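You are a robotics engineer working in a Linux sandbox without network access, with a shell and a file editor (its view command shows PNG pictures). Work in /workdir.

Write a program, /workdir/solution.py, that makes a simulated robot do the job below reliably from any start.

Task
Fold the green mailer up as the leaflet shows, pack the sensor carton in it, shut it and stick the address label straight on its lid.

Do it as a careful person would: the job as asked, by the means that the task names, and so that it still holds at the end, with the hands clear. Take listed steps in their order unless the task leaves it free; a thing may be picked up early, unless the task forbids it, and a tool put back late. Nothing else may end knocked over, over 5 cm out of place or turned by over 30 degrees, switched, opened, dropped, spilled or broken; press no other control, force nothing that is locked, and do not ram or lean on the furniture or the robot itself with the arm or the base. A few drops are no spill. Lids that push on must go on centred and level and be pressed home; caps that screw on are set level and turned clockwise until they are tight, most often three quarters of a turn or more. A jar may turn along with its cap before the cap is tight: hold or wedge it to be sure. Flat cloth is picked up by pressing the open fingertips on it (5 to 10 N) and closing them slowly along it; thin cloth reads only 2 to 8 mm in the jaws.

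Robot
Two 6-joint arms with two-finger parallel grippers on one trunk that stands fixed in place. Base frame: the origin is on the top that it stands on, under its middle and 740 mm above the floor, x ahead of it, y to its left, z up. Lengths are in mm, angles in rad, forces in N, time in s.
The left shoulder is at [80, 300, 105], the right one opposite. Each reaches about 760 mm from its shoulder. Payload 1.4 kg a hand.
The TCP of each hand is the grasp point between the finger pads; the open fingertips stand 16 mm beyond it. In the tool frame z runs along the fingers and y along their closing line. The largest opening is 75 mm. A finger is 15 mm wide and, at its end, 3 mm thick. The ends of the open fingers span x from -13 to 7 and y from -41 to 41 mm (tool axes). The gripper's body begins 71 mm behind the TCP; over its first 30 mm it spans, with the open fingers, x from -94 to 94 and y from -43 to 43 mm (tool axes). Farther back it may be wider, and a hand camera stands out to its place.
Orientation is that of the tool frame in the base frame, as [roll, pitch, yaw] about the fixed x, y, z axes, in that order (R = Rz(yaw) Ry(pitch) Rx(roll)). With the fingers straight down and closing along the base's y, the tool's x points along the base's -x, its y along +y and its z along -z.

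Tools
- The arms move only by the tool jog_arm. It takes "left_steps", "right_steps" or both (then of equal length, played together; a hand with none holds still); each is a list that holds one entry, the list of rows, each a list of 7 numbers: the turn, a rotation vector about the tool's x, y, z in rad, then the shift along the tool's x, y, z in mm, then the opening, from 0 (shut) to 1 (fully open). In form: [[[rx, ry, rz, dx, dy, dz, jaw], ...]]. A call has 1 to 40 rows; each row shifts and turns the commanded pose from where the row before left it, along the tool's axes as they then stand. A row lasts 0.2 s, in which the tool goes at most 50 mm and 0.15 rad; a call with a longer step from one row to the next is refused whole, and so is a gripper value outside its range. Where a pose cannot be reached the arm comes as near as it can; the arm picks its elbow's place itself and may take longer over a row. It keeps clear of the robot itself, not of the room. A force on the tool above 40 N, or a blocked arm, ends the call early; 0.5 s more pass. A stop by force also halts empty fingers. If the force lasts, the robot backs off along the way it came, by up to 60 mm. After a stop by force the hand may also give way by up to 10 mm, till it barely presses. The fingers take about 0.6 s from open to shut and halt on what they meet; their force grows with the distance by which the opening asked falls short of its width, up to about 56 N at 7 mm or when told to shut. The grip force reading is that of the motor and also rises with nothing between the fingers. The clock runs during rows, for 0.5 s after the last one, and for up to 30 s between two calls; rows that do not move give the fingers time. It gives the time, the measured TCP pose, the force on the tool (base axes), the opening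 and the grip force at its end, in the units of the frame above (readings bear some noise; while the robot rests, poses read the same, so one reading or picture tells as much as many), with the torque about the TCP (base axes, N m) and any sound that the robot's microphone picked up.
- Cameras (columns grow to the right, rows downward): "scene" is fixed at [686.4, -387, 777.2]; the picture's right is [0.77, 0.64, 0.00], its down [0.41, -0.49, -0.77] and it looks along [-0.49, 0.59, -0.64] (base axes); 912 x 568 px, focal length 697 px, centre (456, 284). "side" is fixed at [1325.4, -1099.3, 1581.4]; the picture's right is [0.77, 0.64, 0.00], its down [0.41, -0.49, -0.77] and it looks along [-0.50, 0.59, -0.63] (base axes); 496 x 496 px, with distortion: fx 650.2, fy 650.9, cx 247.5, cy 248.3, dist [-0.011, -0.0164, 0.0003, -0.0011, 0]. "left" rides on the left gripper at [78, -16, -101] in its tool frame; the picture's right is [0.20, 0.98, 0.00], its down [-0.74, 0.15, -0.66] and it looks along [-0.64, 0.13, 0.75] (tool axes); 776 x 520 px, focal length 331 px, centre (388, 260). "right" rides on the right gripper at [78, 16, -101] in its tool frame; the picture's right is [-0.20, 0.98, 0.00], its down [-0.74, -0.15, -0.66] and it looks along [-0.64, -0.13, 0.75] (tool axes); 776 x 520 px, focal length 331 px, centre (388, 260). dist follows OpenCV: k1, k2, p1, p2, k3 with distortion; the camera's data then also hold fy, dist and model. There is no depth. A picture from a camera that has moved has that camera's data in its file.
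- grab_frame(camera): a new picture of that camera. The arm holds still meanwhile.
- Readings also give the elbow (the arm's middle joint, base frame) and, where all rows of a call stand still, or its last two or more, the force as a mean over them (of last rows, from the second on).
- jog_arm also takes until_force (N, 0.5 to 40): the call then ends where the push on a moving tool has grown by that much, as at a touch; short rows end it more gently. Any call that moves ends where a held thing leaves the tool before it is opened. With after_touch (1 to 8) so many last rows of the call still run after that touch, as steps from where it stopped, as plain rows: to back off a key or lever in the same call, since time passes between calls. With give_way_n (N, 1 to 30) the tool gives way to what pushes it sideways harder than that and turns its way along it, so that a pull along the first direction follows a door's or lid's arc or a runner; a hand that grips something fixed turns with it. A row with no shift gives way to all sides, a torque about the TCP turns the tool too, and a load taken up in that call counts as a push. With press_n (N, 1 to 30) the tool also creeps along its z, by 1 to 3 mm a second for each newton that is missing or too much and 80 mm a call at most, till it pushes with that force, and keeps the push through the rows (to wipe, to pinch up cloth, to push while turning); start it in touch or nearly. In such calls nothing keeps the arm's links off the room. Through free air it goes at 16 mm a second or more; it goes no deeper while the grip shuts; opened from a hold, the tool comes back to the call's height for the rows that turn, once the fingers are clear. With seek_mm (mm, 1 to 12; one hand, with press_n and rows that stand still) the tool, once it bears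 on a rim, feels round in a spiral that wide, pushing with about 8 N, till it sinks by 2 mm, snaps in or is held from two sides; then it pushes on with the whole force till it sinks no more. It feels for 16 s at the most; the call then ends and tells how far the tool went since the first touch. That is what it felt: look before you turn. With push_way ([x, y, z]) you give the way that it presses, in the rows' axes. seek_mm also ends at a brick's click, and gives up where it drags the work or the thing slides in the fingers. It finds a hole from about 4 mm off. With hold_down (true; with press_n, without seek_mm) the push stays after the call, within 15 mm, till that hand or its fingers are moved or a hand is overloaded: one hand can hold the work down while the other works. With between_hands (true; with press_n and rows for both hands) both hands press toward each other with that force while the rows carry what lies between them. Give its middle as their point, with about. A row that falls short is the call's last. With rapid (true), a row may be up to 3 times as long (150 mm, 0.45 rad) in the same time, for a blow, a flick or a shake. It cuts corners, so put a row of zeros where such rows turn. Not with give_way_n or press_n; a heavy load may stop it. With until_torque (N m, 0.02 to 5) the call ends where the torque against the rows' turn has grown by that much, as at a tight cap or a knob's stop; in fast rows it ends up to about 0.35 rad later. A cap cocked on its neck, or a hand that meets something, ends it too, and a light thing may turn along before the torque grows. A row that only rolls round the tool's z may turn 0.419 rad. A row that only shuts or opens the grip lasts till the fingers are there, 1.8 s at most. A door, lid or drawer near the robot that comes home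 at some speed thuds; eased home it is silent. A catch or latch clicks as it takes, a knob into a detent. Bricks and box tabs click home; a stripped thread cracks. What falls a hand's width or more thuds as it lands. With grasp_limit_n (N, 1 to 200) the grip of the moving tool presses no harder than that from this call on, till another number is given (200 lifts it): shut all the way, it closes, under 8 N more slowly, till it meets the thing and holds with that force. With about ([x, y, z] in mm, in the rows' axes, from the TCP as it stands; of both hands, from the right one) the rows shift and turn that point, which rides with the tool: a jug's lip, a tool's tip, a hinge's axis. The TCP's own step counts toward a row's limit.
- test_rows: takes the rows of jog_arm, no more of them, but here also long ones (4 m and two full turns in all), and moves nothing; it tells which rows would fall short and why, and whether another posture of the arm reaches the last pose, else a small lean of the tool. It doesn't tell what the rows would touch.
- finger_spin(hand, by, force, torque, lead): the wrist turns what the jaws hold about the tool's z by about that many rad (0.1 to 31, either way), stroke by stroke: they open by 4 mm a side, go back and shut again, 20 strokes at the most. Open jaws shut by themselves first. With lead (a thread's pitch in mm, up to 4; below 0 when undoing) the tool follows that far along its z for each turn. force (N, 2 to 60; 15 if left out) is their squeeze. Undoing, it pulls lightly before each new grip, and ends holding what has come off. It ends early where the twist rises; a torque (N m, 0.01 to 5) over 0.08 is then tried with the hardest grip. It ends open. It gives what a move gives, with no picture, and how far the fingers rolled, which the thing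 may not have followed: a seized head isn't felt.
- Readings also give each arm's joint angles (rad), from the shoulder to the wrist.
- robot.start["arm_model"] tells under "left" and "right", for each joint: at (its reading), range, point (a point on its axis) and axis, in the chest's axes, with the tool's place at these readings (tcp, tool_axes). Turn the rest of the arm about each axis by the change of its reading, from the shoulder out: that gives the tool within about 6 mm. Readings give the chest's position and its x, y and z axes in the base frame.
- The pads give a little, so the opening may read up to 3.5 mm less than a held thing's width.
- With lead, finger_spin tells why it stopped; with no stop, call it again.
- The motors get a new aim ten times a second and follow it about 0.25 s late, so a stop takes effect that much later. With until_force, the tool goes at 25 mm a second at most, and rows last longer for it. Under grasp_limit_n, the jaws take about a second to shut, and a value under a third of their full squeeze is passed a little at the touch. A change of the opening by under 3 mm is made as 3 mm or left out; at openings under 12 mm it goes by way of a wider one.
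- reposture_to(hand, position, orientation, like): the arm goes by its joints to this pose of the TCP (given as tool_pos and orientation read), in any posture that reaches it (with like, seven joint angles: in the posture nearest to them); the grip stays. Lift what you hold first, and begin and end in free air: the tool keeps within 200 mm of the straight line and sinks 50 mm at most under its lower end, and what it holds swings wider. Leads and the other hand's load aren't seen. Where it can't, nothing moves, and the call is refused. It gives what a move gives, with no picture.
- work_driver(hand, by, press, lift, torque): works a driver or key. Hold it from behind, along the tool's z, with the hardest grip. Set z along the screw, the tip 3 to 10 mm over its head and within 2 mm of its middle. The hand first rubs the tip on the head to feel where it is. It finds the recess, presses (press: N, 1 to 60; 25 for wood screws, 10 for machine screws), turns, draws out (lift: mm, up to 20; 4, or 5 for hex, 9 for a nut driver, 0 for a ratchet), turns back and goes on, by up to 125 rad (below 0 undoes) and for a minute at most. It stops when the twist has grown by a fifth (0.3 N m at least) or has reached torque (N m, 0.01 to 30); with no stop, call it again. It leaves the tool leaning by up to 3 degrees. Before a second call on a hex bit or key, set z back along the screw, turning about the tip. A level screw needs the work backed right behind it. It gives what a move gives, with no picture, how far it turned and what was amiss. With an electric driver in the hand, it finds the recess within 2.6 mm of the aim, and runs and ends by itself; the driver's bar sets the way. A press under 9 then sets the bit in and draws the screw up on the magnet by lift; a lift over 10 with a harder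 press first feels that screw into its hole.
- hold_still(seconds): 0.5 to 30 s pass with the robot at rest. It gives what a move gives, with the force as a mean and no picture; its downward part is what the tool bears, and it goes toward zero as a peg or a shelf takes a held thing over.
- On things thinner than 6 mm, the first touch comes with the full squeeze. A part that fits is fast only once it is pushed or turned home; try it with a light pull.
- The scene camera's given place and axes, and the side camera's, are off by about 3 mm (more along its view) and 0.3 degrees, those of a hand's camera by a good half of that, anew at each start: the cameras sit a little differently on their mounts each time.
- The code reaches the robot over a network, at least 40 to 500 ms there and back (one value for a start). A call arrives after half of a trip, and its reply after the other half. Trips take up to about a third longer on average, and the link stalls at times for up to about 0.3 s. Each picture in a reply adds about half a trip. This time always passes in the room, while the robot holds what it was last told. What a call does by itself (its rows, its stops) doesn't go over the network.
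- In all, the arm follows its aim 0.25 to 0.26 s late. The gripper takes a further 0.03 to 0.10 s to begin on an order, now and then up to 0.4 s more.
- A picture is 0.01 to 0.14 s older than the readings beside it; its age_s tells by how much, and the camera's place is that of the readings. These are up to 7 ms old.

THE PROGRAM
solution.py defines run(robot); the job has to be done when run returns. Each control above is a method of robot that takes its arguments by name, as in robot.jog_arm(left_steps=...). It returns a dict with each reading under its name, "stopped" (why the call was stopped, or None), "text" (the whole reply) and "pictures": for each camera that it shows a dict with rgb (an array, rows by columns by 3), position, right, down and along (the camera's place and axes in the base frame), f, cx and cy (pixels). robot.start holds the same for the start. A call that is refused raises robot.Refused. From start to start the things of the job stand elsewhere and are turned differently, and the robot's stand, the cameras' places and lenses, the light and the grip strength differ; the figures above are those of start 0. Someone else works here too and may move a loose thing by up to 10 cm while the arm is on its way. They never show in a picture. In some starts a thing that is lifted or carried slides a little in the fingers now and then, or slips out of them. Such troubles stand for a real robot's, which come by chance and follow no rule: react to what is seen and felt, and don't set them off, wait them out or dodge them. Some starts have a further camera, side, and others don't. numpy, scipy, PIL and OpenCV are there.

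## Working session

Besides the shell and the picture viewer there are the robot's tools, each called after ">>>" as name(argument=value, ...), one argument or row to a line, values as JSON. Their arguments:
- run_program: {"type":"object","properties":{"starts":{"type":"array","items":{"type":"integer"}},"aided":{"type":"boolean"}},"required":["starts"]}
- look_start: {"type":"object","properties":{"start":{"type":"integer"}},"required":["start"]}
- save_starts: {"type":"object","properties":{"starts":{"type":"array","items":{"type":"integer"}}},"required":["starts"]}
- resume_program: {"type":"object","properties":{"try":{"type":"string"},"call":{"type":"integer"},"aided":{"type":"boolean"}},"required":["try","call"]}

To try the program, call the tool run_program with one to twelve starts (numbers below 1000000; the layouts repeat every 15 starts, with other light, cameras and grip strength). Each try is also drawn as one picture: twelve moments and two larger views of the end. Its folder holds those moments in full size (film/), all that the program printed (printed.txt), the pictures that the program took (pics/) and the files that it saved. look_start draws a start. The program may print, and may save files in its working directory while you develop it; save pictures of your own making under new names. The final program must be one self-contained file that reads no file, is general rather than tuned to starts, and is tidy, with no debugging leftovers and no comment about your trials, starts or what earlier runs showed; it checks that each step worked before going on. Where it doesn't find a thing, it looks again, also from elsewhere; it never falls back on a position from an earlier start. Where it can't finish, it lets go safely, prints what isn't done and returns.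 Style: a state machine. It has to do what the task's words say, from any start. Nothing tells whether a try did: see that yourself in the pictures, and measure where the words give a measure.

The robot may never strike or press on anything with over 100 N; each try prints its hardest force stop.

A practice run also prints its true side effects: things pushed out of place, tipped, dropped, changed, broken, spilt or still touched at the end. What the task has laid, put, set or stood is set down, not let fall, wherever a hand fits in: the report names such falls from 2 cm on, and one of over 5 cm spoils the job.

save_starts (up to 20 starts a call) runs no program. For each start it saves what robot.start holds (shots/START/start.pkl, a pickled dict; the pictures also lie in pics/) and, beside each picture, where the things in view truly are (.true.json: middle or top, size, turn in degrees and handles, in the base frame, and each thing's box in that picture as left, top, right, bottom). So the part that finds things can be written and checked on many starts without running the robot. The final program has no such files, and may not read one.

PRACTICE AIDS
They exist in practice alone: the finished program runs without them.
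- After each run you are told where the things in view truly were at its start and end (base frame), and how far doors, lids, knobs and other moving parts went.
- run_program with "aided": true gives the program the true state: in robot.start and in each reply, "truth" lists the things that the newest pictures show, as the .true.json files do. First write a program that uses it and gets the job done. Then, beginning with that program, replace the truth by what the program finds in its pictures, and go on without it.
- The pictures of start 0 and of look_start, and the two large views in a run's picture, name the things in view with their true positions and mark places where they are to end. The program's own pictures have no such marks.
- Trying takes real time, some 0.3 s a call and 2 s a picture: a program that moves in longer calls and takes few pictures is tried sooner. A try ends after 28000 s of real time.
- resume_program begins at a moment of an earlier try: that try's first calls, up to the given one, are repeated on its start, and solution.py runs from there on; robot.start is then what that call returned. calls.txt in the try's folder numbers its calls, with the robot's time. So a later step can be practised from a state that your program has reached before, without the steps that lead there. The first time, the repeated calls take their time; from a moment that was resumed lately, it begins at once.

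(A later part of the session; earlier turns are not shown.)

```bash
cd /workdir; cat src/c_motion.py
```

```text
from b_vision import *
from itertools import product


# ---------------------------------------------------------------- moving

class Failed(Exception):
    """A step did not work."""


class Crowded(Failed):
    """The robot wants more room between its arms."""


class Step:
    """A true pose of the tool, its opening, and what it is to exert there (N at `point`, N mm).

    For planning it also tells how the mailer will then stand and which panels may be touched.
    """

    def __init__(self, pose, gap=0.0, force=(0, 0, 0), point=TIP, torque=(0, 0, 0), frames=None, touch=()):
        self.pose, self.gap, self.frames, self.touch = pose, gap, frames, touch
        self.force, self.point, self.torque, self.beside = force, point, torque, None

    def wrench(self):
        return np.r_[self.force, cross(self.pose[:3, :3] @ self.point, self.force) + self.torque]


def paired(steps):
    """The steps that the two hands make at the same time."""
    for hand in HANDS:
        steps[hand].beside = steps[opposite(hand)]
    return steps


class Obstacles:
    """What one arm has to keep clear of."""

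    def __init__(self, cell, hand, frames=None, other=None, skip=()):
        self.cell, self.hand, self.arm = cell, hand, cell.arms[hand]
        frames = cell.tracker.frames() if frames is None else frames
        clouds = [apply(frames[name], panel.cloud) for name, panel in PANELS.items() if name not in skip]
        clouds += [cloud for name, cloud in cell.things.items() if name not in skip]
        self.cloud = np.vstack(clouds)
        name = opposite(hand)
        q, gap = other or (cell.where(name) if name in cell.holding else (cell.parking[name], 0))
        tool, points, axes = cell.tracker.true_chain(name, q)
        self.other_links = cell.arms[name].links(points, axes)
        self.other_hand = apply(tool, np.vstack([part.cloud for part in cell.arms[name].hand_parts(gap)]))

    def over_table(self, points):
        return np.maximum(points[..., 2] - self.cell.floor, points[..., 0] - self.cell.table_edge - 5).min()

    def clearances(self, q, gap):
        """Room (mm) of the fingertips to the things, of the rest of the arm to them, and to the robot."""
        tool, points, axes = self.cell.tracker.true_chain(self.hand, q)
        parts, links = self.arm.hand_parts(gap), self.arm.links(points, axes)
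        local = apply(inv(tool), self.cloud)
        local = np.vstack([local[np.abs(local + 90 * Z).max(1) < 170], 999 * Z])
        rooms = [min(part.distance(local) - CARD / 2, self.over_table(apply(tool, part.cloud))) for part in parts]
        rooms += [min(capsule_distance(self.cloud, *link), self.over_table(link[1]) - link[2]) for link in links[1:]]
        corners = apply(tool, np.vstack([part.corners for part in parts[2:]]))
        spine = np.vstack([a + (b - a) * np.linspace(0, 1, 7)[:, None] for a, b, _ in links[2:4]])
        local = apply(inv(tool), self.other_hand)
        other = [part.distance(local) for part in parts]
        other += [capsule_distance(self.other_hand, *link) for link in links[2:]]
        other += [capsule_distance(corners, *link) for link in self.other_links]
        other += [capsule_distance(spine, *link) - 50 for link in self.other_links]
        own = [capsule_distance(corners, *capsule) for capsule in MAST + links[:2]]
        own += [capsule_distance(spine, *capsule) - 50 for capsule in MAST]
        own += [(points[5] - points[0]) @ cross(axes[1], Z) - 60, corners[:, 0].min() + 50]
        return min(rooms[:2]), min(rooms[2:]), min(min(own) - 5, (min(other) - self.cell.berth) / 2.5)

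    def room(self, q, gap):
        return min(self.clearances(q, gap))

    def route(self, start, goal, gap, wanted=18.0):
        """Joint waypoints from start to goal that keep clear, by growing a tree from each end."""
        reach = vec(400, 400, 350, 220, 220, 110)
        ends = [(q, min(wanted, self.room(q, gap) - 1)) for q in (start, goal)]

        def length(a, b):
            return np.linalg.norm((a - b) * reach, axis=-1)

        def clear_up_to(a, b, widening=0.12):
            last, count = a, int(length(a, b) / 14) + 1
            for q in a + (b - a) * (np.arange(1, count + 1) / count)[:, None]:
                need = min([wanted] + [least + widening * length(q, end) for end, least in ends])
                if self.room(q, gap) < need:
                    return last, False
                last = q
            return b, True

        def shortened(way):
            result, at = [], 0
            while at < len(way) - 1:
                at = next((i for i in range(len(way) - 1, at + 1, -1) if clear_up_to(way[at], way[i])[1]), at + 1)
                result.append(way[at])
            return result

        def drawn_back(q):
            pose = self.arm.pose(q)
            shifts = [-pose[:3, 2] * 45, 45 * Z, 80 * Z - pose[:3, 2] * 40, -pose[:3, 2] * 110,
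                      90 * Y, -90 * Y, -70 * X]
            ends = [self.arm.solve(frame(shift) @ pose) for shift in shifts]
            return [[q]] + [[q, end] for end in ends if self.arm.margin(end) > 0.03 and clear_up_to(q, end, 0.02)[1]]

        if clear_up_to(start, goal)[1]:
            return [goal]
        trees = [drawn_back(start), drawn_back(goal)]
        for first, second in sorted(product(*trees), key=lambda pair: len(pair[0] + pair[1])):
            if clear_up_to(first[-1], second[-1])[1]:
                return shortened(first + second[::-1])
        random = np.random.default_rng(0)
        low, high = self.arm.limits[:, 0] + (0.08, 0.08, 0.3, 0.08, 0.08, 0.08), self.arm.limits[:, 1] - 0.08
        for attempt in range(250):
            centre = start + (goal - start) * random.random()
            aim = np.clip(centre + random.standard_normal(6) * (50 + attempt) / reach, low, high)
            ways = []
            for tree in trees if attempt % 2 else trees[::-1]:
                way = tree[length(np.array([way[-1] for way in tree]), aim).argmin()]
                aim, arrived = clear_up_to(way[-1], aim)
                if aim is way[-1]:
                    break
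                tree.append(way + [aim])
                ways.append(tree[-1])
            if len(ways) == 2 and arrived:
                first, second = ways if attempt % 2 else ways[::-1]
                return shortened(first + second[-2::-1])
        if wanted > 5:
            return self.route(start, goal, gap, wanted / 2.2)
        raise Failed("found no free way for the %s arm" % self.hand)


AMPLE = 14.0  # mm of room, beyond which more is no better
BERTHS = (5, 25, 40, 60)  # mm kept from the other arm; the next is tried when the robot wants more


def opposite(hand):
    return RIGHT if hand == LEFT else LEFT


PARKING = {hand: frame((165, y, 180), attitude(vec(0.1, y / 1900, -1), vec(-1, -y / 250, 0)))
           for hand, y in ((LEFT, 525), (RIGHT, -525))}


class Cell:
    """The robot, moved by true poses, and what is known of the things around it."""

    def __init__(self, robot):
        self.robot, self.readings, self.clicks = robot, robot.start, 0
        self.troubles = Failed, robot.Refused, np.linalg.LinAlgError
        self.arms = {hand: Arm(robot.start, hand) for hand in HANDS}
        self.tracker = Tracker(self.arms)
        self.aim = {hand: read_pose(robot.start, hand) for hand in HANDS}
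        self.opening = {hand: self.gap(hand) for hand in HANDS}
        self.berth, self.whim, self.random = BERTHS[0], 0.0, np.random.default_rng(0)
        self.correction = {hand: np.zeros(3) for hand in HANDS}
        self.table_edge, self.floor = np.inf, LABEL_HEIGHT
        self.things, self.holding, self.adrift = {}, {}, set()
        self.parking = {hand: self.arms[hand].solve(PARKING[hand]) for hand in HANDS}

    def take_in(self, readings):
        self.readings = readings
        self.clicks += readings["text"].count("click")

    def joints(self, hand):
        return read_joints(self.readings, hand)

    def pose(self, hand):
        return self.tracker.true_pose(self.readings, hand)

    def gap(self, hand):
        return self.readings[hand + "_finger_gap"]

    def where(self, hand):
        return self.joints(hand), self.gap(hand)

    def planned_joints(self, hand, step):
        return self.arms[hand].solve(frame(-self.tracker[hand, "stand"]) @ step.pose) - self.tracker[hand, "zero"]

    def reach(self, hand, pose):
        """The joint readings that bring the tool to a pose, or near enough."""
        q = np.clip(self.tracker.joints_for(hand, pose), *self.arms[hand].limits.T)
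        if np.abs((self.tracker.true_chain(hand, q)[0] - pose)[:3] * (100, 100, 100, 1)).max() > 15:
            raise Failed("the %s arm can't reach a pose" % hand)
        return q

    def rate(self, hand, steps, floor=0.0):
        """The least room (about mm) that these steps (with no hand named: pairs of steps) leave,
        to things, to the robot and to the joints' stops."""
        checked, worst = [], np.inf
        for hand, step in product([hand], steps) if hand else (item for pair in steps for item in pair.items()):
            q = self.planned_joints(hand, step)
            worst = min(worst, np.degrees(self.arms[hand].margin(q)) - 3)
            if worst < floor:
                return -np.inf
            checked.append((hand, q, step))
        for hand, q, step in checked[::-2] + checked[-2::-2]:
            other = step.beside and (self.planned_joints(opposite(hand), step.beside), step.beside.gap)
            _, rest, robot = Obstacles(self, hand, step.frames, other, step.touch).clearances(q, step.gap)
            worst = min(worst, max(rest + 2, (rest + 8) / 6), robot)
            if worst < floor:
                return -np.inf
        return worst

    def choose(self, what, steps_of, options):
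        """The best of options (bonus, hand, details), by the room that `steps_of(*details)` leave plus bonus.

        Up to `whim` is added by chance, so that a plan that keeps failing is not chosen for ever.
        """
        options = [(bonus + self.whim * self.random.random(), hand, details) for bonus, hand, details in options]
        for least in (0.0, -1.5):
            best, bar = None, -np.inf
            for bonus, hand, details in sorted(options, key=lambda option: -option[0]):
                if AMPLE + bonus > bar:
                    score = bonus + min(AMPLE, self.rate(hand, steps_of(*details), max(least, bar - bonus)))
                    if score > bar:
                        best, bar = (hand, details), score
            if best:
                return best
        raise Failed("found no room to " + what)

    def aims(self, hand, steps):
        """The poses to command for these steps: soft joints need a lead to exert a force."""
        arm, result = self.arms[hand], []
        for step in steps:
            q = self.reach(hand, frame(self.correction[hand]) @ step.pose)
            lead = arm.jacobian(q)[1].T @ step.wrench() / 1000 / SERVO_STIFFNESS
            result.append((arm.pose(np.clip(q + lead, *(arm.limits + (0.01, -0.01)).T)), step.gap))
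        return result

    def as_rows(self, hand, aims):
        moves = [inv(before) @ pose for (before, _), (pose, _) in zip([(self.aim[hand], 0), *aims], aims)]
        return {hand + "_steps": [[np.r_[logv(move[:3, :3]), move[:3, 3], np.clip(gap / 75, 0, 1)].tolist()
                                   for move, (_, gap) in zip(moves, aims)]]}

    def passes(self, hand, aims):
        """Ask the robot whether it would let the hand go through these aims beside the other arm."""
        if opposite(hand) not in self.holding and self.parked(opposite(hand)):
            return True
        rows = self.as_rows(hand, aims[::-1 - len(aims) // 40][::-1])
        return "other arm" not in self.robot.test_rows(**rows)["text"]

    def jog(self, **call):
        """False if the call was stopped or broken off."""
        try:
            self.take_in(self.robot.jog_arm(**call))
            return not self.readings["stopped"]
        except self.robot.Refused:
            self.wait(0.5)
            return False

    def play(self, aims, pace, turn=0.14, **options):
        """Run through the aims of one hand or both, by at most `pace` mm a row. False if it was stopped."""
        rows, last = {hand: [] for hand in aims}, {hand: (self.aim[hand], self.opening[hand]) for hand in aims}
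        for index in range(max(map(len, aims.values()))):
            goals = {hand: way[min(index, len(way) - 1)] for hand, way in aims.items()}
            moves = [inv(last[hand][0]) @ goal[0] for hand, goal in goals.items()]
            count = int(max(max(np.linalg.norm(M[:3, 3]) / pace, np.linalg.norm(logv(M[:3, :3])) / turn)
                            for M in moves)) + 1
            for hand, (pose, gap) in goals.items():
                before = last[hand][1] if min(last[hand][1], gap) > 12 else gap
                rows[hand] += [(blend(last[hand][0], pose, t), before * (1 - t) + gap * t)
                               for t in np.arange(1, count + 1) / count]
            last = goals
        for first in range(0, len(rows[hand]), 40):
            call = {}
            for hand in aims:
                part = rows[hand][first:first + 40]
                call.update(self.as_rows(hand, part))
                self.aim[hand], self.opening[hand] = part[-1]
            ended = self.jog(**call, **options)
            astray = {hand: self.aim[hand] for hand in HANDS
                      if not ended or hand + " hand out of reach" in self.readings["text"]}
            for hand in astray:
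                self.aim[hand] = read_pose(self.readings, hand)
                self.adrift.add(hand)
            for hand in set(astray) & set(self.holding) - set(aims):  # a stop slackens the holding hand too
                self.play({hand: [(astray[hand], self.opening[hand])]}, 10)
            if astray:
                return False
        return True

    def anchor(self, hand):
        """After a stop the robot's aim is known only roughly: set it anew, in free air."""
        aim = self.aim[hand]
        if hand in self.adrift or np.linalg.norm((aim - read_pose(self.readings, hand))[:3, 3]) > 22:
            self.take_in(self.robot.reposture_to(
                hand=hand, position=aim[:3, 3].tolist(), like=self.readings[hand + "_joint angles"],
                orientation=Rotation.from_matrix(aim[:3, :3]).as_euler("xyz").tolist()))
            self.adrift.discard(hand)

    def move(self, hand, steps, pace=15, **options):
        return self.play({hand: self.aims(hand, steps)}, pace, **options)

    def trim(self, hand, step, axes=np.eye(3), times=2):
        """Correct this and the following commands by what the fingertips miss of a step, along the given axes."""
        for _ in range(times):
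            miss = axes.T @ axes @ (apply(step.pose, TIP) - apply(self.pose(hand), TIP))
            if np.linalg.norm(miss) < 1.2:
                break
            miss *= min(1, 15 / np.linalg.norm(miss))
            self.correction[hand] += miss
            self.play({hand: [(frame(miss) @ self.aim[hand], self.opening[hand])]}, 10)

    def bear(self, hand, force):
        """Make the fingertips exert a further force where they are."""
        arm = self.arms[hand]
        q = arm.solve(self.aim[hand])
        lead = arm.jacobian(q)[1].T @ Step(self.aim[hand], force=force).wrench() / 1000 / SERVO_STIFFNESS
        self.play({hand: [(arm.pose(q + lead), self.opening[hand])]}, 10)

    def hold_down(self, hand, force, gap):
        """Press down until released; the fingers then open to `gap`."""
        self.holding[hand] = self.aim[hand], gap
        self.bear(hand, -force * Z)

    def release(self):
        while self.holding:
            hand, (unloaded, gap) = self.holding.popitem()
            self.play({hand: [(unloaded, self.opening[hand])]}, 10)
            self.draw_off(hand, gap, 45)

    def draw_off(self, hand, gap, distance):
        """Open the fingers where they are and draw them back."""
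        self.opening[hand], aim = gap, self.aim[hand]
        self.play({hand: [(aim, gap)] * 3 + [(aim @ frame(-distance * Z), gap)]}, 15)

    def set_gap(self, hand, gap, **options):
        self.opening[hand] = gap
        return self.play({hand: [(self.aim[hand], gap)]}, 1, **options)

    def way_to(self, hand, pose, gap):
        """Aims that lead through free air to a pose. The fingers keep their opening till they are well away."""
        arm, start, goal = self.arms[hand], self.joints(hand), self.reach(hand, pose)
        obstacles = Obstacles(self, hand, other=self.where(opposite(hand)))
        for wanted in (18, 28, 40):
            way, aims = [start] + obstacles.route(start, goal, max(gap, self.gap(hand)), wanted), []
            for a, b in zip(way, way[1:]):
                count = int(np.abs((b - a) * (1.2, 1.2, 1, 1, 1, 1)).max() / 0.11) + 1
                aims += [(arm.pose(a + (b - a) * t), gap) for t in np.arange(1, count + 1) / count]
            near = [np.linalg.norm((pose - self.aim[hand])[:3, 3]) < 80 for pose, _ in aims[:-1]] + [False]
            aims = [(pose, self.opening[hand]) for pose, _ in aims[:near.index(False)]] + aims[near.index(False):]
            if self.passes(hand, aims):
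                return aims
        raise Crowded("the %s arm can't get past the other one" % hand)

    def travel(self, hand, pose, gap=0.0):
        """Go to a pose; where the robot falls short on the way, go on from there."""
        for _ in range(3):
            aims = self.way_to(hand, pose, gap)
            self.correction[hand][:] = 0
            if self.play({hand: aims}, 48, 0.148):
                return self.anchor(hand)
            if self.readings["stopped"]:
                break
        raise Failed("the %s arm did not get through" % hand)

    def parked(self, hand):
        return np.abs(self.joints(hand) - self.parking[hand]).max() < 0.15

    def park(self, hand):
        if hand not in self.holding and not self.parked(hand):
            self.travel(hand, PARKING[hand])

    def wait(self, seconds):
        self.take_in(self.robot.hold_still(seconds=seconds))
```

```bash
cd /workdir; sed -n 290,380p src/d_fold.py; cat dev/dj.py; cat dev/sm.sh dev/tr.sh; cat dev/stub.py
```

```text
                room = things.query(turned + place[:2], distance_upper_bound=60)[0].min()
                return (np.linalg.norm(place - plain) + 4 * max(0, 30 - room)
                        + 4 * max(0, place[0] + turned[:, 0].mean() - self.table_edge + 35))

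            way.append(min(plain + cuboid(range(-30, 31, 10), range(-30, 31, 10), [0]), key=cost)
                       if left > 1 else goal)
        return way

    def front_grips(self, depth):
        return [((HALF_DEPTH + WALL - depth, v), lean, flip)
                for v, lean, flip in product((0, -30, 30, -55, 55), range(-40, 41, 10), SIDES)]

    def drag(self, goal):
        """Grip the front wall and take the mailer toward the goal, as far as one grip allows."""
        way, rest = self.drag_way(goal), self.tracker.angle("front")
        upright = max(rest, 88)
        stages = [self.posed({"front": upright}, place) for place in way]
        settled = max(rest, 0.52 * upright)

        def leaving(grip, end):
            for back in (0, 0, 38):
                step = self.grip_step("front", grip, stages[end], 24 + 0.6 * (upright - settled), back)
                step.pose[:3, 3] -= stages[end]["front"][:3, 2] * (step.gap - 20) / 2
                yield step

        def steps_of(grip, steep, end):
            yield from self.scoop_steps("front", grip, steep)
            yield from leaving(grip, end)
            yield from (self.grip_step("front", grip, frames) for frames in stages[end::-2])

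        options = [(3 * end - extra / 8, hand, (grip, rest + extra, end)) for end, extra, hand, grip
                   in product(range(len(way) - 1, 0, -2), (0, 20, 34, 47), HANDS, self.front_grips(28))
                   if rest + extra <= max(rest, 85)]
        hand, (grip, steep, end) = self.approach("drag the mailer", steps_of, options)
        self.scoop(hand, "front", grip, steep)
        raising = [self.posed({"front": angle}) for angle in np.linspace(steep, upright, 4)[1:]]
        self.move(hand, [self.grip_step("front", grip, frames, force=-Z) for frames in raising + stages[1:end + 1]], 16)
        self.trim(hand, self.grip_step("front", grip, stages[end]), np.eye(3)[:2], 1)
        self.trace("dragged %d of %d" % (end, len(way) - 1), hand)
        self.move(hand, list(leaving(grip, end)))
        self.expect({"front": settled}, 6, 8, way[end])
        self.look(hand)

    def station(self, y):
        """A place of the mailer at the table's edge, its front toward the robot."""
        return vec(max(self.table_edge - 62, min(300, self.table_edge - 45)), y, -180)

    def aside(self, side, more=0):
        """The station for work on one side: the nearer the table's edge, the farther from the working arm."""
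        return vec(self.table_edge - 62, side * (50 + more + 2 * max(0, 380 - self.table_edge)), -180)

    def stands_at(self, place, tolerances):
        return (np.abs(self.tracker["base"] - place) < tolerances).all()

    def release(self):
        if self.holding:
            super().release()
            self.expect({"front": min(80, self.tracker.angle("front"))}, 5, 4)

    def take(self, hand, place):
        """Grip the front wall, bring the mailer to a place and hold it down there."""
        self.release()
        rest, side = self.tracker.angle("front"), 1 if hand == RIGHT else -1
        start = self.tracker["base"].copy()
        stages = [self.posed({"front": 89}, start + (place - start) * t) for t in np.linspace(0, 1, 5)]

        def steps_of(grip):
            return [*self.scoop_steps("front", grip, rest),
                    *(self.grip_step("front", grip, frames) for frames in stages[::2])]

        options = [(lean + v / 2, hand, (((HALF_DEPTH + WALL - 17, side * v), side * lean, -side),))
                   for lean, v in product((30, 37, 44), (38, 46))]
        _, (grip,) = self.approach("take the mailer", steps_of, options)
        self.scoop(hand, "front", grip, rest)
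        self.move(hand, [self.grip_step("front", grip, frames, force=-Z) for frames in stages], 16)
        self.trim(hand, self.grip_step("front", grip, stages[-1]), np.eye(3)[:2], 1)
        self.hold_down(hand, 16, 24)
        self.expect({"front": 89}, 3, 6, place)
        self.trace("holds", hand)

    def carry_to(self, place):
        """Slide the mailer to a place with the hand that holds it, and let go."""
        for hand in HANDS:
            self.park(hand)
        (hand, (unloaded, gap)), before = self.holding.popitem(), self.tracker.base()
        self.expect(shift=5, place=place)
        self.play({hand: [(unloaded, 0), (self.tracker.base() @ inv(before) @ unloaded, 0)]}, 12)
        self.draw_off(hand, gap, 45)
        self.look(hand)

    def fold_front(self, top, place):
from h import *
import d_fold,e_pack,f_label,g_job,traceback,copy,builtins
from g_job import *
class Prox(Proxy):
    def __getattr__(s,n):
        f=Proxy.__getattr__(s,n)
        def g(**a):
            r=f(**a)
            if n=='grab_frame': s.log[-1]['pic']={k:v for k,v in s.log[-1]['pic'].items() if k!='rgb'}
            return r
        return g
def rel(p,name):
    t=p.truth.get(name)
    if not t: return ''
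    b=p.base(); return f"{name.split()[1]} {apply(inv(level(b)),t['centre'])} yaw {(t['yaw']-b[2]+180)%360-180:.0f} tilt {t['tilt']} z {t.get('foot_top_z')}"
class Dev:
    resume=None; stop=None
    def trace(s,tag,h=None,d=None):
        if d is not None: tag+=' '+''.join(str(d).replace('np.float64','').replace('array','').replace('np.','').replace('.,',',').split())[:70]
        if h: T=inv(s.tracker.base())@s.pose(h); print(f"  {tag} {h[0]} {apply(T,TIP)} F{vec(*s.readings[h+'_contact_force']).round()} gap {s.gap(h):.1f}/{s.readings[h+'_gripper_force']:.0f}",end=' ')
        else: print(' ',tag,end=' ')
        if s.robot.dry or not s.robot.truth: print()
        elif tag in('rolled','shut','light','down') and s.holding and h!=next(iter(s.holding)) and 'front' not in s.tracker.fixed:
            A=s.robot.angles(); k=1 if h==RIGHT else -1
            print(*[f'{n}={A[m]:.1f}' for n,m in (('o',('outer',k)),('t',('top',k)),('i',('inner',k)),('BA','back'))],'c%d'%s.robot.calls)
        else: s.robot.ang()
    def trace_state(s,state):
        p=s.robot; name=state.__name__
        if s.resume: return
        print(f"== {name} call {p.calls} t {s.readings['t']:.0f} cpu {time.process_time():.0f}",*([rel(p,'sensor carton')] if name in('pack_carton','fold_flaps','clear_hands') and p.truth else []),*([rel(p,'address label')] if name in('press_label','check_label','clear_hands') and p.truth else []),flush=True)
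        if not p.dry:
            d={k:v for k,v in s.__dict__.items() if k not in('robot','readings','arms','views','cks','stop','resume','troubles')}
            s.cks[p.calls]=pickle.dumps(dict(d=d,state=name,model=p.start['arm_model'],truth=p.truth,r={k:v for k,v in s.readings.items() if k!='pictures'}))
        if name==s.stop: raise Stop()
    def survey(s):
        """find the table's edge, the mailer, the carton and the label"""
        if s.resume: name,s.resume=s.resume,None; return getattr(s,name)
        r=super().survey(); T=s.robot.truth
        if T and not s.robot.dry: print('  edge',s.table_edge,'carton err',s.carton[:2]-T['sensor carton']['centre'][:2],'label err',s.label[:2,3]-T['address label']['centre'][:2] if 'address label' in T else '?')
        return r
    def seek(s,what,finder,views):
        k=len(s.robot.log); place,v=super().seek(what,finder,views); t=s.robot.truth.get({'the mailer':'','the carton':'sensor carton','the label':'address label'}[what])
        print('  found',what,v.camera,'pics',k,len(s.robot.log),place,'true',t and (t['centre'],t['yaw'])); return place,v
    def look(s,*hands,**kw):
        p=s.robot; k=len(p.log); before=pickle.dumps((s.tracker.x,s.tracker.P,s.tracker.fixed,{**s.things},{**s.riders},kw)); t0=time.process_time()
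        try: super().look(*hands,**kw)
        finally:
            p.log[k]['before']=before; p.log[k]['n']=len(hands)+1; m=s.tracker.matched; out=''
            if p.truth:
                e={n:s.tracker.angle(n)-a for n,a in p.angles().items() if not(n in s.tracker.fixed and n[0] in('top','inner'))}; d=s.tracker['base']-p.base(); d[2]=(d[2]+180)%360-180
                out=' '.join([f'err {d}',*[f'{ab(n)}{x:+.0f}' for n,x in e.items() if abs(x)>2.5],*[f'[{ab(n)}={s.tracker.angle(n):.0f}]' for n in CREASES if n not in e and n not in s.tracker.fixed and abs(s.tracker.angle(n))>2.5]])+(' BAD' if np.abs(d).max()>7 or max(map(abs,e.values()),default=0)>9 else '')
            else: out=f"{s.tracker['base']} "+' '.join(f'{ab(n)}={s.tracker.angle(n):.0f}' for n in CREASES if n not in s.tracker.fixed and abs(s.tracker.angle(n))>2.5)
            print('   look',k,''.join(c[0] for c in hands),f'{m[:,1].sum()}/{len(m)} {time.process_time()-t0:.0f}s',out,flush=True)
    def choose(s,what,steps_of,options):
        try: return super().choose(what,steps_of,options)
        except Failed:
            import prim; prim.explain(s,steps_of,options); raise
class Stop(Exception): pass
class J(Dev,Job): pass
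def checkpoints(run): return {k:pickle.loads(v) for k,v in pickle.load(open(glob.glob(f'/workdir/runs/{run}*/cks.pkl')[0],'rb')).items()}
def restore(robot,run,call,cls):
    k=checkpoints(run)[call]
    if getattr(robot,'dry',0) is True: robot.load(k['r'],k['model'],k['d']['aim'])
    p=Prox(robot,k['model'],call); p.truth={**k['truth'],**({} if p.dry else p.truth)}; p.start={**k['r'],**p.start}; p.r=p.start
    c=cls(p); c.__dict__.update(k['d']); c.tracker.arms=c.arms; c.resume=k['state']; return c
def main(robot,resume=None,stop=None,cls=J,go=None):
    c=restore(robot,*resume,cls) if resume else cls(Prox(robot)); c.cks={}; c.stop=stop; out=sys.stdout
    if not c.robot.dry: sys.stdout=open('trace.txt','w',buffering=1)
    try: go(c) if go else c.work()
    except Stop: pass
    except Exception: traceback.print_exc(file=sys.stdout)
    finally:
        sys.stdout=out; c.robot.save()
        if not c.robot.dry: pickle.dump(c.cks,open('cks.pkl','wb')); print(*[l for l in open('trace.txt') if l.startswith(('Done','Not done','Trying','Traceback'))][-4:])
def auto(robot,*runs,**kw):
    """fresh run, or resume from the checkpoint of one of these runs that matches robot.start"""
    st=robot.start
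    if st['t']<1: return main(robot,**kw)
    def d(k): return abs(k['r']['t']-st['t'])/200+sum(np.abs(np.array(k['r'][h+'_joint angles'])-st[h+'_joint angles']).sum() for h in HANDS)
    e,run,call=min((d(k),run,call) for run in runs for call,k in checkpoints(run).items())
    print('resumes',run,call,round(e,3)); main(robot,resume=(run,call),**kw)
#!/bin/bash
# summary of a batch
for d in $(ls -d /workdir/runs/$1_start*); do echo "${d##*start} $(grep '^==' $d/trace.txt | tail -1 | sed 's/  */ /g' | cut -c4-125)"; grep -E '^(Trying|Not|Traceback)' $d/trace.txt | cut -c1-130 | uniq -c | sed 's/  */ /g'; done
#!/bin/bash
# tr.sh 056_1 [from call] [lines] [drop pattern]
f=/workdir/runs/${1/_/_start}/trace.txt
awk -v c=${2:-0} '/^== /{if($4>=c)on=1} on' $f | sed -e 's/np.float64//g' -e 's/\([0-9]\)\.[0-9]\{4,\}/\1/g' -e 's/  */ /g' -e 's/\[ /[/g' -e 's/\([0-9]\)\.\([] ]\)/\1\2/g' -e 's/ t [0-9]* cpu [0-9]*//' -e 's/\([0-9]\)\.[0-9]/\1/g' -e 's/-0\([] ]\)/0\1/g' -e 's/ 0 c[0-9]*$//' | grep -Pv "^ look \d+ \w* ?\d+/\d+ \ds err \[[-0-9 ]*\]( \[\S*\])*$|${4:-^ around|^ take|^ gripped}" | cut -c1-170 | head -${3:-60}
import sys; sys.path.insert(0,'/workdir/dev')
import exp
def run(robot): exp.run(robot)
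```

```bash
cd /workdir/dev; ./sm.sh 068 2>&1 | cut -c1-260 | head -80
```

```text
135 clear_hands call 505 t 1039 cpu 123 carton [-4. -1. 19.] yaw -90 tilt 0 z [3.0, 35.0] label [ 6. 20. 59.] yaw 90 tilt 2 z 
137 clear_hands call 474 t 1033 cpu 122 carton [-6. -2. 19.] yaw -89 tilt 0 z [3.0, 35.0] label [ 2. 20. 59.] yaw 89 tilt 2 z 
139 clear_hands call 467 t 1204 cpu 121 carton [-4. -3. 19.] yaw -90 tilt 0 z [3.0, 35.0] label [ 1. 18. 59.] yaw 91 tilt 2 z 
142 clear_hands call 465 t 999 cpu 122 carton [-5. -2.1 19. ] yaw -90 tilt 0 z [3.0, 35.0] label [ 7.6 22.1 59. ] yaw 91 tilt 
146 clear_hands call 531 t 1264 cpu 146 carton [-5.9 -4.2 19. ] yaw -90 tilt 0 z [3.0, 35.0] label [ 4.3 20.2 59. ] yaw 90 til
148 clear_hands call 479 t 1134 cpu 125 carton [-6. -2. 19.] yaw -90 tilt 0 z [3.0, 35.0] label [ 2. 20. 59.] yaw 92 tilt 2 z 
149 clear_hands call 486 t 1024 cpu 113 carton [-5. -1. 19.] yaw -90 tilt 0 z [3.0, 35.0] label [ 6. 20. 59.] yaw 92 tilt 2 z 
200 clear_hands call 488 t 1048 cpu 117 carton [-5.9 -2.2 19. ] yaw -89 tilt 0 z [3.0, 35.0] label [ 4.3 21.2 59. ] yaw 92 til
203 clear_hands call 524 t 1101 cpu 139 carton [ 1.1 -0.9 19. ] yaw -90 tilt 0 z [3.0, 35.0] label [ 2.8 22.2 59. ] yaw 91 til
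204 clear_hands call 517 t 1122 cpu 133 carton [ 1. 0. 19.] yaw -90 tilt 0 z [3.0, 35.0] label [ 5.3 20.2 59. ] yaw 90 tilt 2 
208 clear_hands call 475 t 1086 cpu 117 carton [-5. -1.2 19. ] yaw -90 tilt 0 z [3.0, 35.0] label [ 6.3 19.2 59. ] yaw 91 tilt
210 clear_hands call 483 t 1000 cpu 125 carton [-2. 1. 19.] yaw -90 tilt 0 z [3.0, 35.0] label [-0.7 18. 59. ] yaw 92 tilt 2 z
```

```bash
cd /workdir/dev; for r in 068_210 068_142; do echo "--- $r"; c=$(grep '^== fold_flaps' ../runs/${r/_/_start}/trace.txt | head -1 | awk '{print $4}'); ./tr.sh $r $c 50 '^ tuck |^ around' | sed '/== take_label/,$d'; done
```

```text
--- 068_210
== pack_carton call 377 carton [-4 2 19] yaw -91 tilt 0 z [3, 35]
 found the carton left pics 105 105 [343 2 90 ] true ([341, 7, 19], 89)
== fold_flaps call 377 carton [-4 2 19] yaw -91 tilt 0 z [3, 35]
 wings (22,) | [337 9 -180]
 look 105 l 358/411 1s err [0 -1 0] w++3 TU+3
 look 107 r 287/316 1s err [0 -1 0] w-+3 TU+3
 together l [-59 -112 136] F[3 0 2] gap 23/0 | [337 9 -180]
 r [-60 110 135] F[0 -1 0] gap 24/0 | [337 9 -180]
 together l [-58 -111 136] F[-1 1 1] gap 2/56 w+=2 w-=4 | [339 9 -180]
 r [-60 110 135] F[0 0 0] gap 2/56 w+=2 w-=4 | [339 9 -180]
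 together l [-18 -92 136] F[2 -1 0] gap 2/56 w+=143 | [342 -24 -159]
 r [-58 64 137] F[-1 0 0] gap 2/56 w+=143 | [342 -24 -159]
 together l [-61 -78 136] F[-2 1 1] gap 2/56 w+=87 | [341 -26 -178]
 r [-32 114 137] F[-2 -1 1] gap 2/56 w+=87 | [341 -26 -178]
 together l [-62 -79 137] F[-1 0 -1] gap 15/0 w+=86 | [342 -26 -178]
 r [-31 114 137] F[1 1 0] gap 2/56 w+=86 | [342 -26 -178]
 together l [-62 -78 136] F[-1 1 -1] gap 2/56 w+=86 | [342 -25 -179]
 r [-31 114 137] F[0 0 0] gap 2/56 w+=86 | [342 -25 -179]
 together l [-28 -48 138] F[0 2 0] gap 2/56 w+=86 w-=83 | [343 -27 -179]
 r [-32 114 137] F[1 0 -1] gap 2/56 w+=86 w-=83 | [343 -27 -179]
 together l [-38 -68 137] F[0 2 0] gap 2/56 w+=85 w-=48 | [344 -25 -179]
 r [-32 114 137] F[0 0 1] gap 2/56 w+=85 w-=48 | [344 -25 -179]
 leans l [1 -100 114] F[0 0 8] gap 2/56 w+=84 LI=27 w-=46 | [343 -26 -179]
 look 109 r 252/284 1s err [0 -1 0] LI+3
 fold the tuck flap (1,32,47,1) r [-42 31 200] F[2 0 2] gap 55/0 w+=84 LI=27 w-=46 | [343 -26 -179]
 pinched r [-10 33 135] F[-1 -1 5] gap 21/2 w+=84 LI=28 w-=45 TU=140 | [346 -25 -178]
 together l [13 -78 104] F[0 0 1] gap 2/56 w+=85 LI=34 w-=89 TU=143 | [347 -25 -179]
 r [-2 33 125] F[0 0 6] gap 22/3 w+=85 LI=34 w-=89 TU=143 | [347 -25 -179]
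 together l [61 -78 108] F[1 1 0] gap 15/0 w+=85 LI=34 w-=85 TU=142 | [348 -25 -179]
 r [-3 33 125] F[0 0 6] gap 22/3 w+=85 LI=34 w-=85 TU=142 | [348 -25 -179]
 sunk r [30 37 71] F[1 -1 6] gap 37/0 w+=88 LI=74 w-=88 TU=118 | [348 -27 -178]
 trimmed r [35 40 71] F[1 0 3] gap 36/0 w+=88 LI=75 w-=88 TU=117 | [344 -31 -178]
 rocked r [48 43 76] F[-1 0 1] gap 48/0 w+=89 LI=80 w-=89 TU=98 | [341 -32 -179]
 down r [51 43 61] F[0 0 4] gap 54/0 w+=89 LI=91 w-=89 TU=88 | [341 -32 -179]
 pressed r [51 46 59 ] F[-2 -2 15] gap 54/0 w+=89 LI=91 w-=89 TU=88 | [341 -32 -179]
 off r [45 33 104] F[0 0 0] gap 54/0 w+=89 LI=91 w-=89 TU=88 | [341 -32 -179]
== press_home call 429
--- 068_142
== pack_carton call 358 carton [-5 0 19] yaw -90 tilt 0 z [3, 35]
 found the carton left pics 99 99 [338 0 89] true ([344, 3, 19], 90)
== fold_flaps call 358 carton [-5 0 19] yaw -90 tilt 0 z [3, 35]
 wings (22,) | [339 3 -180]
 look 99 l 234/300 3s err [-8 1 0] w++4 BAD
 look 101 r 202/229 1s err [-8 1 0] w++8 TU+3 BAD
 together l [-60 -112 137 ] F[0 0 0] gap 25/0 | [339 3 -180]
 r [-56 108 138] F[0 0 0] gap 24/0 | [339 3 -180]
 together l [-60 -112 137 ] F[0 1 0] gap 2/51 w-=2 w+=6 | [341 3 -180]
 r [-55 108 137] F[0 -1 1] gap 2/51 w-=2 w+=6 | [341 3 -180]
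 together l [-21 -100 137] F[1 0 0] gap 2/51 w-=3 w+=142 | [344 -22 -161]
 r [-59 62 140] F[1 -2 1] gap 2/50 w-=3 w+=142 | [344 -22 -161]
 together l [-62 -82 137] F[-1 0 -2] gap 2/51 w+=86 | [343 -29 -179]
 r [-31 112 139] F[0 0 1] gap 2/51 w+=86 | [343 -29 -179]
 together l [-62 -81 138] F[-2 0 -2] gap 16/0 w+=86 | [343 -29 -179]
 r [-31 112 139] F[0 1 0] gap 2/52 w+=86 | [343 -29 -179]
 together l [-62 -82 138] F[0 0 0] gap 2/52 w+=86 | [343 -28 -180]
 r [-30 112 139] F[0 0 0] gap 2/51 w+=86 | [343 -28 -180]
 together l [-28 -50 140 ] F[-1 1 -2] gap 2/50 w-=86 w+=85 | [344 -27 179]
 r [-31 112 139] F[0 0 1] gap 2/51 w-=86 w+=85 | [344 -27 179]
 together l [-39 -70 139] F[1 0 1] gap 2/51 w-=50 w+=84 | [345 -27 179]
 r [-31 112 139] F[0 0 0] gap 2/51 w-=50 w+=84 | [345 -27 179]
 leans l [0 -101 114] F[-2 0 8] gap 2/51 LI=26 w-=48 w+=83 | [345 -27 179]
 look 103 r 252/259 1s err [-8 1 0] LI+4 BAD
 look 105 r 309/329 1s err [-9 1 0] LI+3 BAD
 fold the tuck flap (1,32,47,1) r [-38 32 204 ] F[-2 -1 -1] gap 55/0 LI=26 w-=48 w+=83 | [345 -27 179]
 TEXT 399 stopped in row 4 (right hand): the held thing left the tool; the commanded pose is now the measured one []
 pinched r [-10 32 134] F[-1 1 0] gap 20/3 LI=28 w-=47 w+=83 TU=144 | [348 -25 -180]
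 together l [13 -78 105] F[3 -1 5] gap 2/51 LI=33 w-=88 w+=83 TU=147 | [353 -25 -179]
 r [-9 31 125] F[0 1 7] gap 20/3 LI=33 w-=88 w+=83 TU=147 | [353 -25 -179]
 together l [66 -80 103] F[1 0 0] gap 16/0 LI=32 w-=84 w+=84 TU=147 | [353 -25 -179]
 r [-9 31 125] F[0 -1 7] gap 20/3 LI=32 w-=84 w+=84 TU=147 | [353 -25 -179]
 sunk r [27 36 70] F[-1 -3 10] gap 36/0 LI=75 w-=88 w+=88 TU=123 | [352 -29 -179]
 trimmed r [30 39 71] F[1 1 2] gap 37/1 LI=75 w-=88 w+=88 TU=120 | [349 -31 -180]
 rocked r [46 44 72] F[0 0 1] gap 50/0 LI=83 w-=89 w+=89 TU=96 | [342 -34 179]
 down r [50 43 62] F[-1 -2 9] gap 53/0 LI=91 w-=89 w+=89 TU=89 | [342 -35 179]
 pressed r [52 45 57] F[-2 -1 16] gap 53/0 LI=91 w-=89 w+=89 TU=89 | [342 -35 179]
 off r [44 33 102 ] F[0 2 0] gap 53/0 LI=91 w-=89 w+=89 TU=89 | [342 -34 179]
 look 107 r 316/328 1s err [-9 1 0] BAD
== press_home call 412
```

```bash
cd /workdir/dev; for r in 068_208 068_146 068_200; do echo "--- $r"; c=$(grep '^== stand_back' ../runs/${r/_/_start}/trace.txt | head -1 | awk '{print $4}'); ./tr.sh $r $c 18 | sed '/== fold_ears/,$d'; done
```

```text
--- 068_208
== stand_back call 107
 holds l [58 -48 41] F[-2 -2 16] gap 2/58 FR=90 BA=37 w+=10 | [337 77 179]
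== stand_back call 119
 fold the back wall (((-180,103),15,1),(9),-24) r [-148 136 90] F[1 0 0] gap 25/0 FR=90 BA=37 w+=10 | [337 77 179]
 held r [-18 106 113] F[0 -1 12] gap 2/58 FR=90 BA=36 LI=2 w+=11 | [336 77 179]
 alone r [-18 106 113] F[-1 -4 13] gap 2/57 FR=83 BA=104 LI=2 w+=11 | [336 77 179]
 over r [41 99 70] F[-1 -2 9] gap 2/58 FR=83 be+=-6 BA=140 LI=15 w+=-21 | [338 84 -179]
 trimmed r [39 94 63] F[-3 -4 11] gap 2/58 FR=83 be+=-16 BA=144 LI=13 w+=-19 | [341 91 -178]
 returned r [-57 103 124] F[-1 0 -1] gap 2/58 FR=83 be+=-12 BA=84 w+=-2 | [323 81 179] 1 c141
 look 45 r 273/339 3s err [0 1 0] be++12 BAD
== stand_back call 145
--- 068_146
== stand_back call 164
 holds l [58 -46 36] F[-2 -4 17] gap 2/57 FR=92 BA=36 | [287 135 -180]
== stand_back call 176
 fold the back wall (((-180,103),30,1),(13),-36) r [-151 138 86] F[-2 -1 0] gap 30/0 FR=91 BA=36 | [287 136 -180]
 TEXT 186 stopped in row 20 (right hand): the arm was blocked; the commanded pose is now the measured one []
 held r [-18 104 117] F[1 1 1] gap 2/58 FR=92 BA=102 w+=13 LI=5 | [286 135 -180]
 alone r [-17 104 117 ] F[0 0 1] gap 2/58 FR=82 BA=101 w+=9 LI=5 | [290 139 175] 1 c192
 over r [47 98 73] F[0 -3 10] gap 2/58 FR=82 BA=141 be+=-7 w+=-32 LI=13 | [282 139 -180]
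 trimmed r [47 94 65] F[-2 -4 12] gap 2/58 FR=82 BA=145 be+=-18 w+=-31 LI=10 | [283 145 -178]
 returned r [-54 104 121] F[-1 -1 1] gap 2/58 FR=82 BA=81 be+=-14 w+=-2 | [264 137 -180]
 look 65 r 217/280 2s err [-1 3 0] be++14 BAD
== stand_back call 204
--- 068_200
== stand_back call 130
 holds l [58 -47 42] F[-1 0 20] gap 2/58 FR=90 BA=38 w+=9 | [336 80 -180]
== stand_back call 142
 fold the back wall (((-180,103),22,1),(21),-36) r [-144 136 91] F[-4 -1 0] gap 30/0 FR=90 BA=38 w+=9 | [336 80 -180]
 TEXT 152 stopped in row 20 (right hand): the arm was blocked; the commanded pose is now the measured one []
 held r [-14 103 117] F[0 1 0] gap 2/58 FR=91 BA=100 w+=20 LI=6 | [335 80 -180] 1 c153
 alone r [-13 104 115] F[0 0 1] gap 2/58 FR=83 BA=101 w+=18 LI=6 | [336 81 177]
 over r [47 99 74] F[-2 -4 12] gap 2/58 FR=83 be+=-7 BA=140 w+=-33 LI=12 | [329 84 -178]
 trimmed r [45 94 67] F[-1 -2 10] gap 2/58 FR=82 be+=-15 BA=144 w+=-31 LI=10 | [332 91 -177]
 returned r [-54 102 122] F[0 1 1] gap 2/58 FR=82 be+=-13 BA=85 w+=-2 LI=-2 | [318 86 -179] 1 c166
 look 52 r 236/284 3s err [1 -2 0] be++13 w++16 LI-3 BAD
== stand_back call 170
```

```bash
cd /workdir/dev; cat exp.py; cat ed.py; ls ../runs/070*; cat ../runs/070*/trace.txt | cut -c1-200 | head -40; sed -n 385,425p ../runs/067_start210/calls.txt | cut -c1-140
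```

```text
from dj import *
def run(robot):
    st=robot.start
    print(st['text'][:1500])
    if st['t']>700: 
        p=Prox(robot,None,0); p.ang('now'); return
    p=Prox(robot,pickle.load(open('/workdir/shots/13/start.pkl','rb'))['arm_model'],288); p.start.setdefault('chest position',[0,0,104.9]); c=J(p); h=LEFT
    def tr(tag):
        A=p.angles(); print(tag,'gap',c.gap(h),c.readings[h+'_gripper_force'],'F',c.readings[h+'_contact_force'],'z %.1f'%c.readings[h+'_tool_pos'][2],*[f'{ab(n)}={A[n]:.1f}' for n in (('outer',-1),('top',-1),('inner',-1),'back','front',('back ear',-1),('front ear',-1),('back ear',1))],p.base(),p.truth['']['tilt'],p.truth[''].get('foot_top_z'))
    def go(dz,gap,pace=2): c.play({h:[(frame(dz*Z)@c.aim[h],gap)]},pace)
    tr('start')
    c.set_gap(h,0,grasp_limit_n=200); tr('shut')
    c.set_gap(h,0); tr('shut')
    c.set_gap(h,0,grasp_limit_n=4); tr('light')
    u=c.aim[h]; c.bear(h,-7*Z); tr('bear'); go(-14,0); tr('down')
    c.play({h:[(u,0)]},8); c.draw_off(h,29,0); go(17,29,8); c.wait(2); tr('open')
    c.set_gap(h,0,grasp_limit_n=200); tr('shut')
    c.set_gap(h,0,grasp_limit_n=4); tr('light')
    c.bear(h,-7*Z); tr('bear')
    for k in range(3): go(-11,0); tr('down')
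    robot.grab_frame(camera='left'); robot.grab_frame(camera='scene'); robot.grab_frame(camera='right')
"""edit helpers"""
class F:
    def __init__(s,n): s.n='/workdir/src/'+n; s.s=open(s.n).read()
    def __enter__(s): return s
    def __exit__(s,t,*a):
        if t is None: open(s.n,'w').write(s.s)
    def sub(s,a,b):
        assert s.s.count(a)==1,(s.s.count(a),a); s.s=s.s.replace(a,b)
    def all(s,a,b):
        assert a in s.s,a; s.s=s.s.replace(a,b)
    def cut(s,a,b,new=''):
        i=s.s.index(a); j=s.s.index(b,i+1) if b else len(s.s); s.s=s.s[:i]+new+s.s[j:]
calls.txt
film
film.png
printed.txt
solution.py
385 798.7 s test_rows
386 806.5 s jog_arm
387 806.5 s grab_frame
388 806.6 s grab_frame
389 807.3 s test_rows
390 808.0 s jog_arm
391 809.6 s jog_arm
392 810.6 s jog_arm
393 811.5 s jog_arm
394 812.3 s jog_arm
395 813.0 s jog_arm
396 813.8 s jog_arm
397 814.8 s jog_arm
398 815.7 s jog_arm
399 816.8 s jog_arm
400 818.2 s jog_arm
401 819.2 s jog_arm
402 820.2 s jog_arm
403 821.5 s jog_arm
404 826.2 s jog_arm
405 828.6 s jog_arm
406 833.2 s jog_arm
407 834.2 s jog_arm
408 835.2 s jog_arm
409 841.8 s jog_arm
410 843.7 s jog_arm
411 846.3 s jog_arm
412 854.8 s hold_still
413 857.8 s jog_arm
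414 857.9 s grab_frame
415 858.0 s grab_frame
416 860.4 s test_rows
417 868.3 s jog_arm
418 869.2 s reposture_to
419 875.7 s jog_arm
420 876.4 s reposture_to
421 876.5 s grab_frame
422 876.6 s grab_frame
423 886.4 s jog_arm
424 887.7 s jog_arm
425 896.3 s hold_stillcat: '../runs/070*/trace.txt': No such file or directory
```

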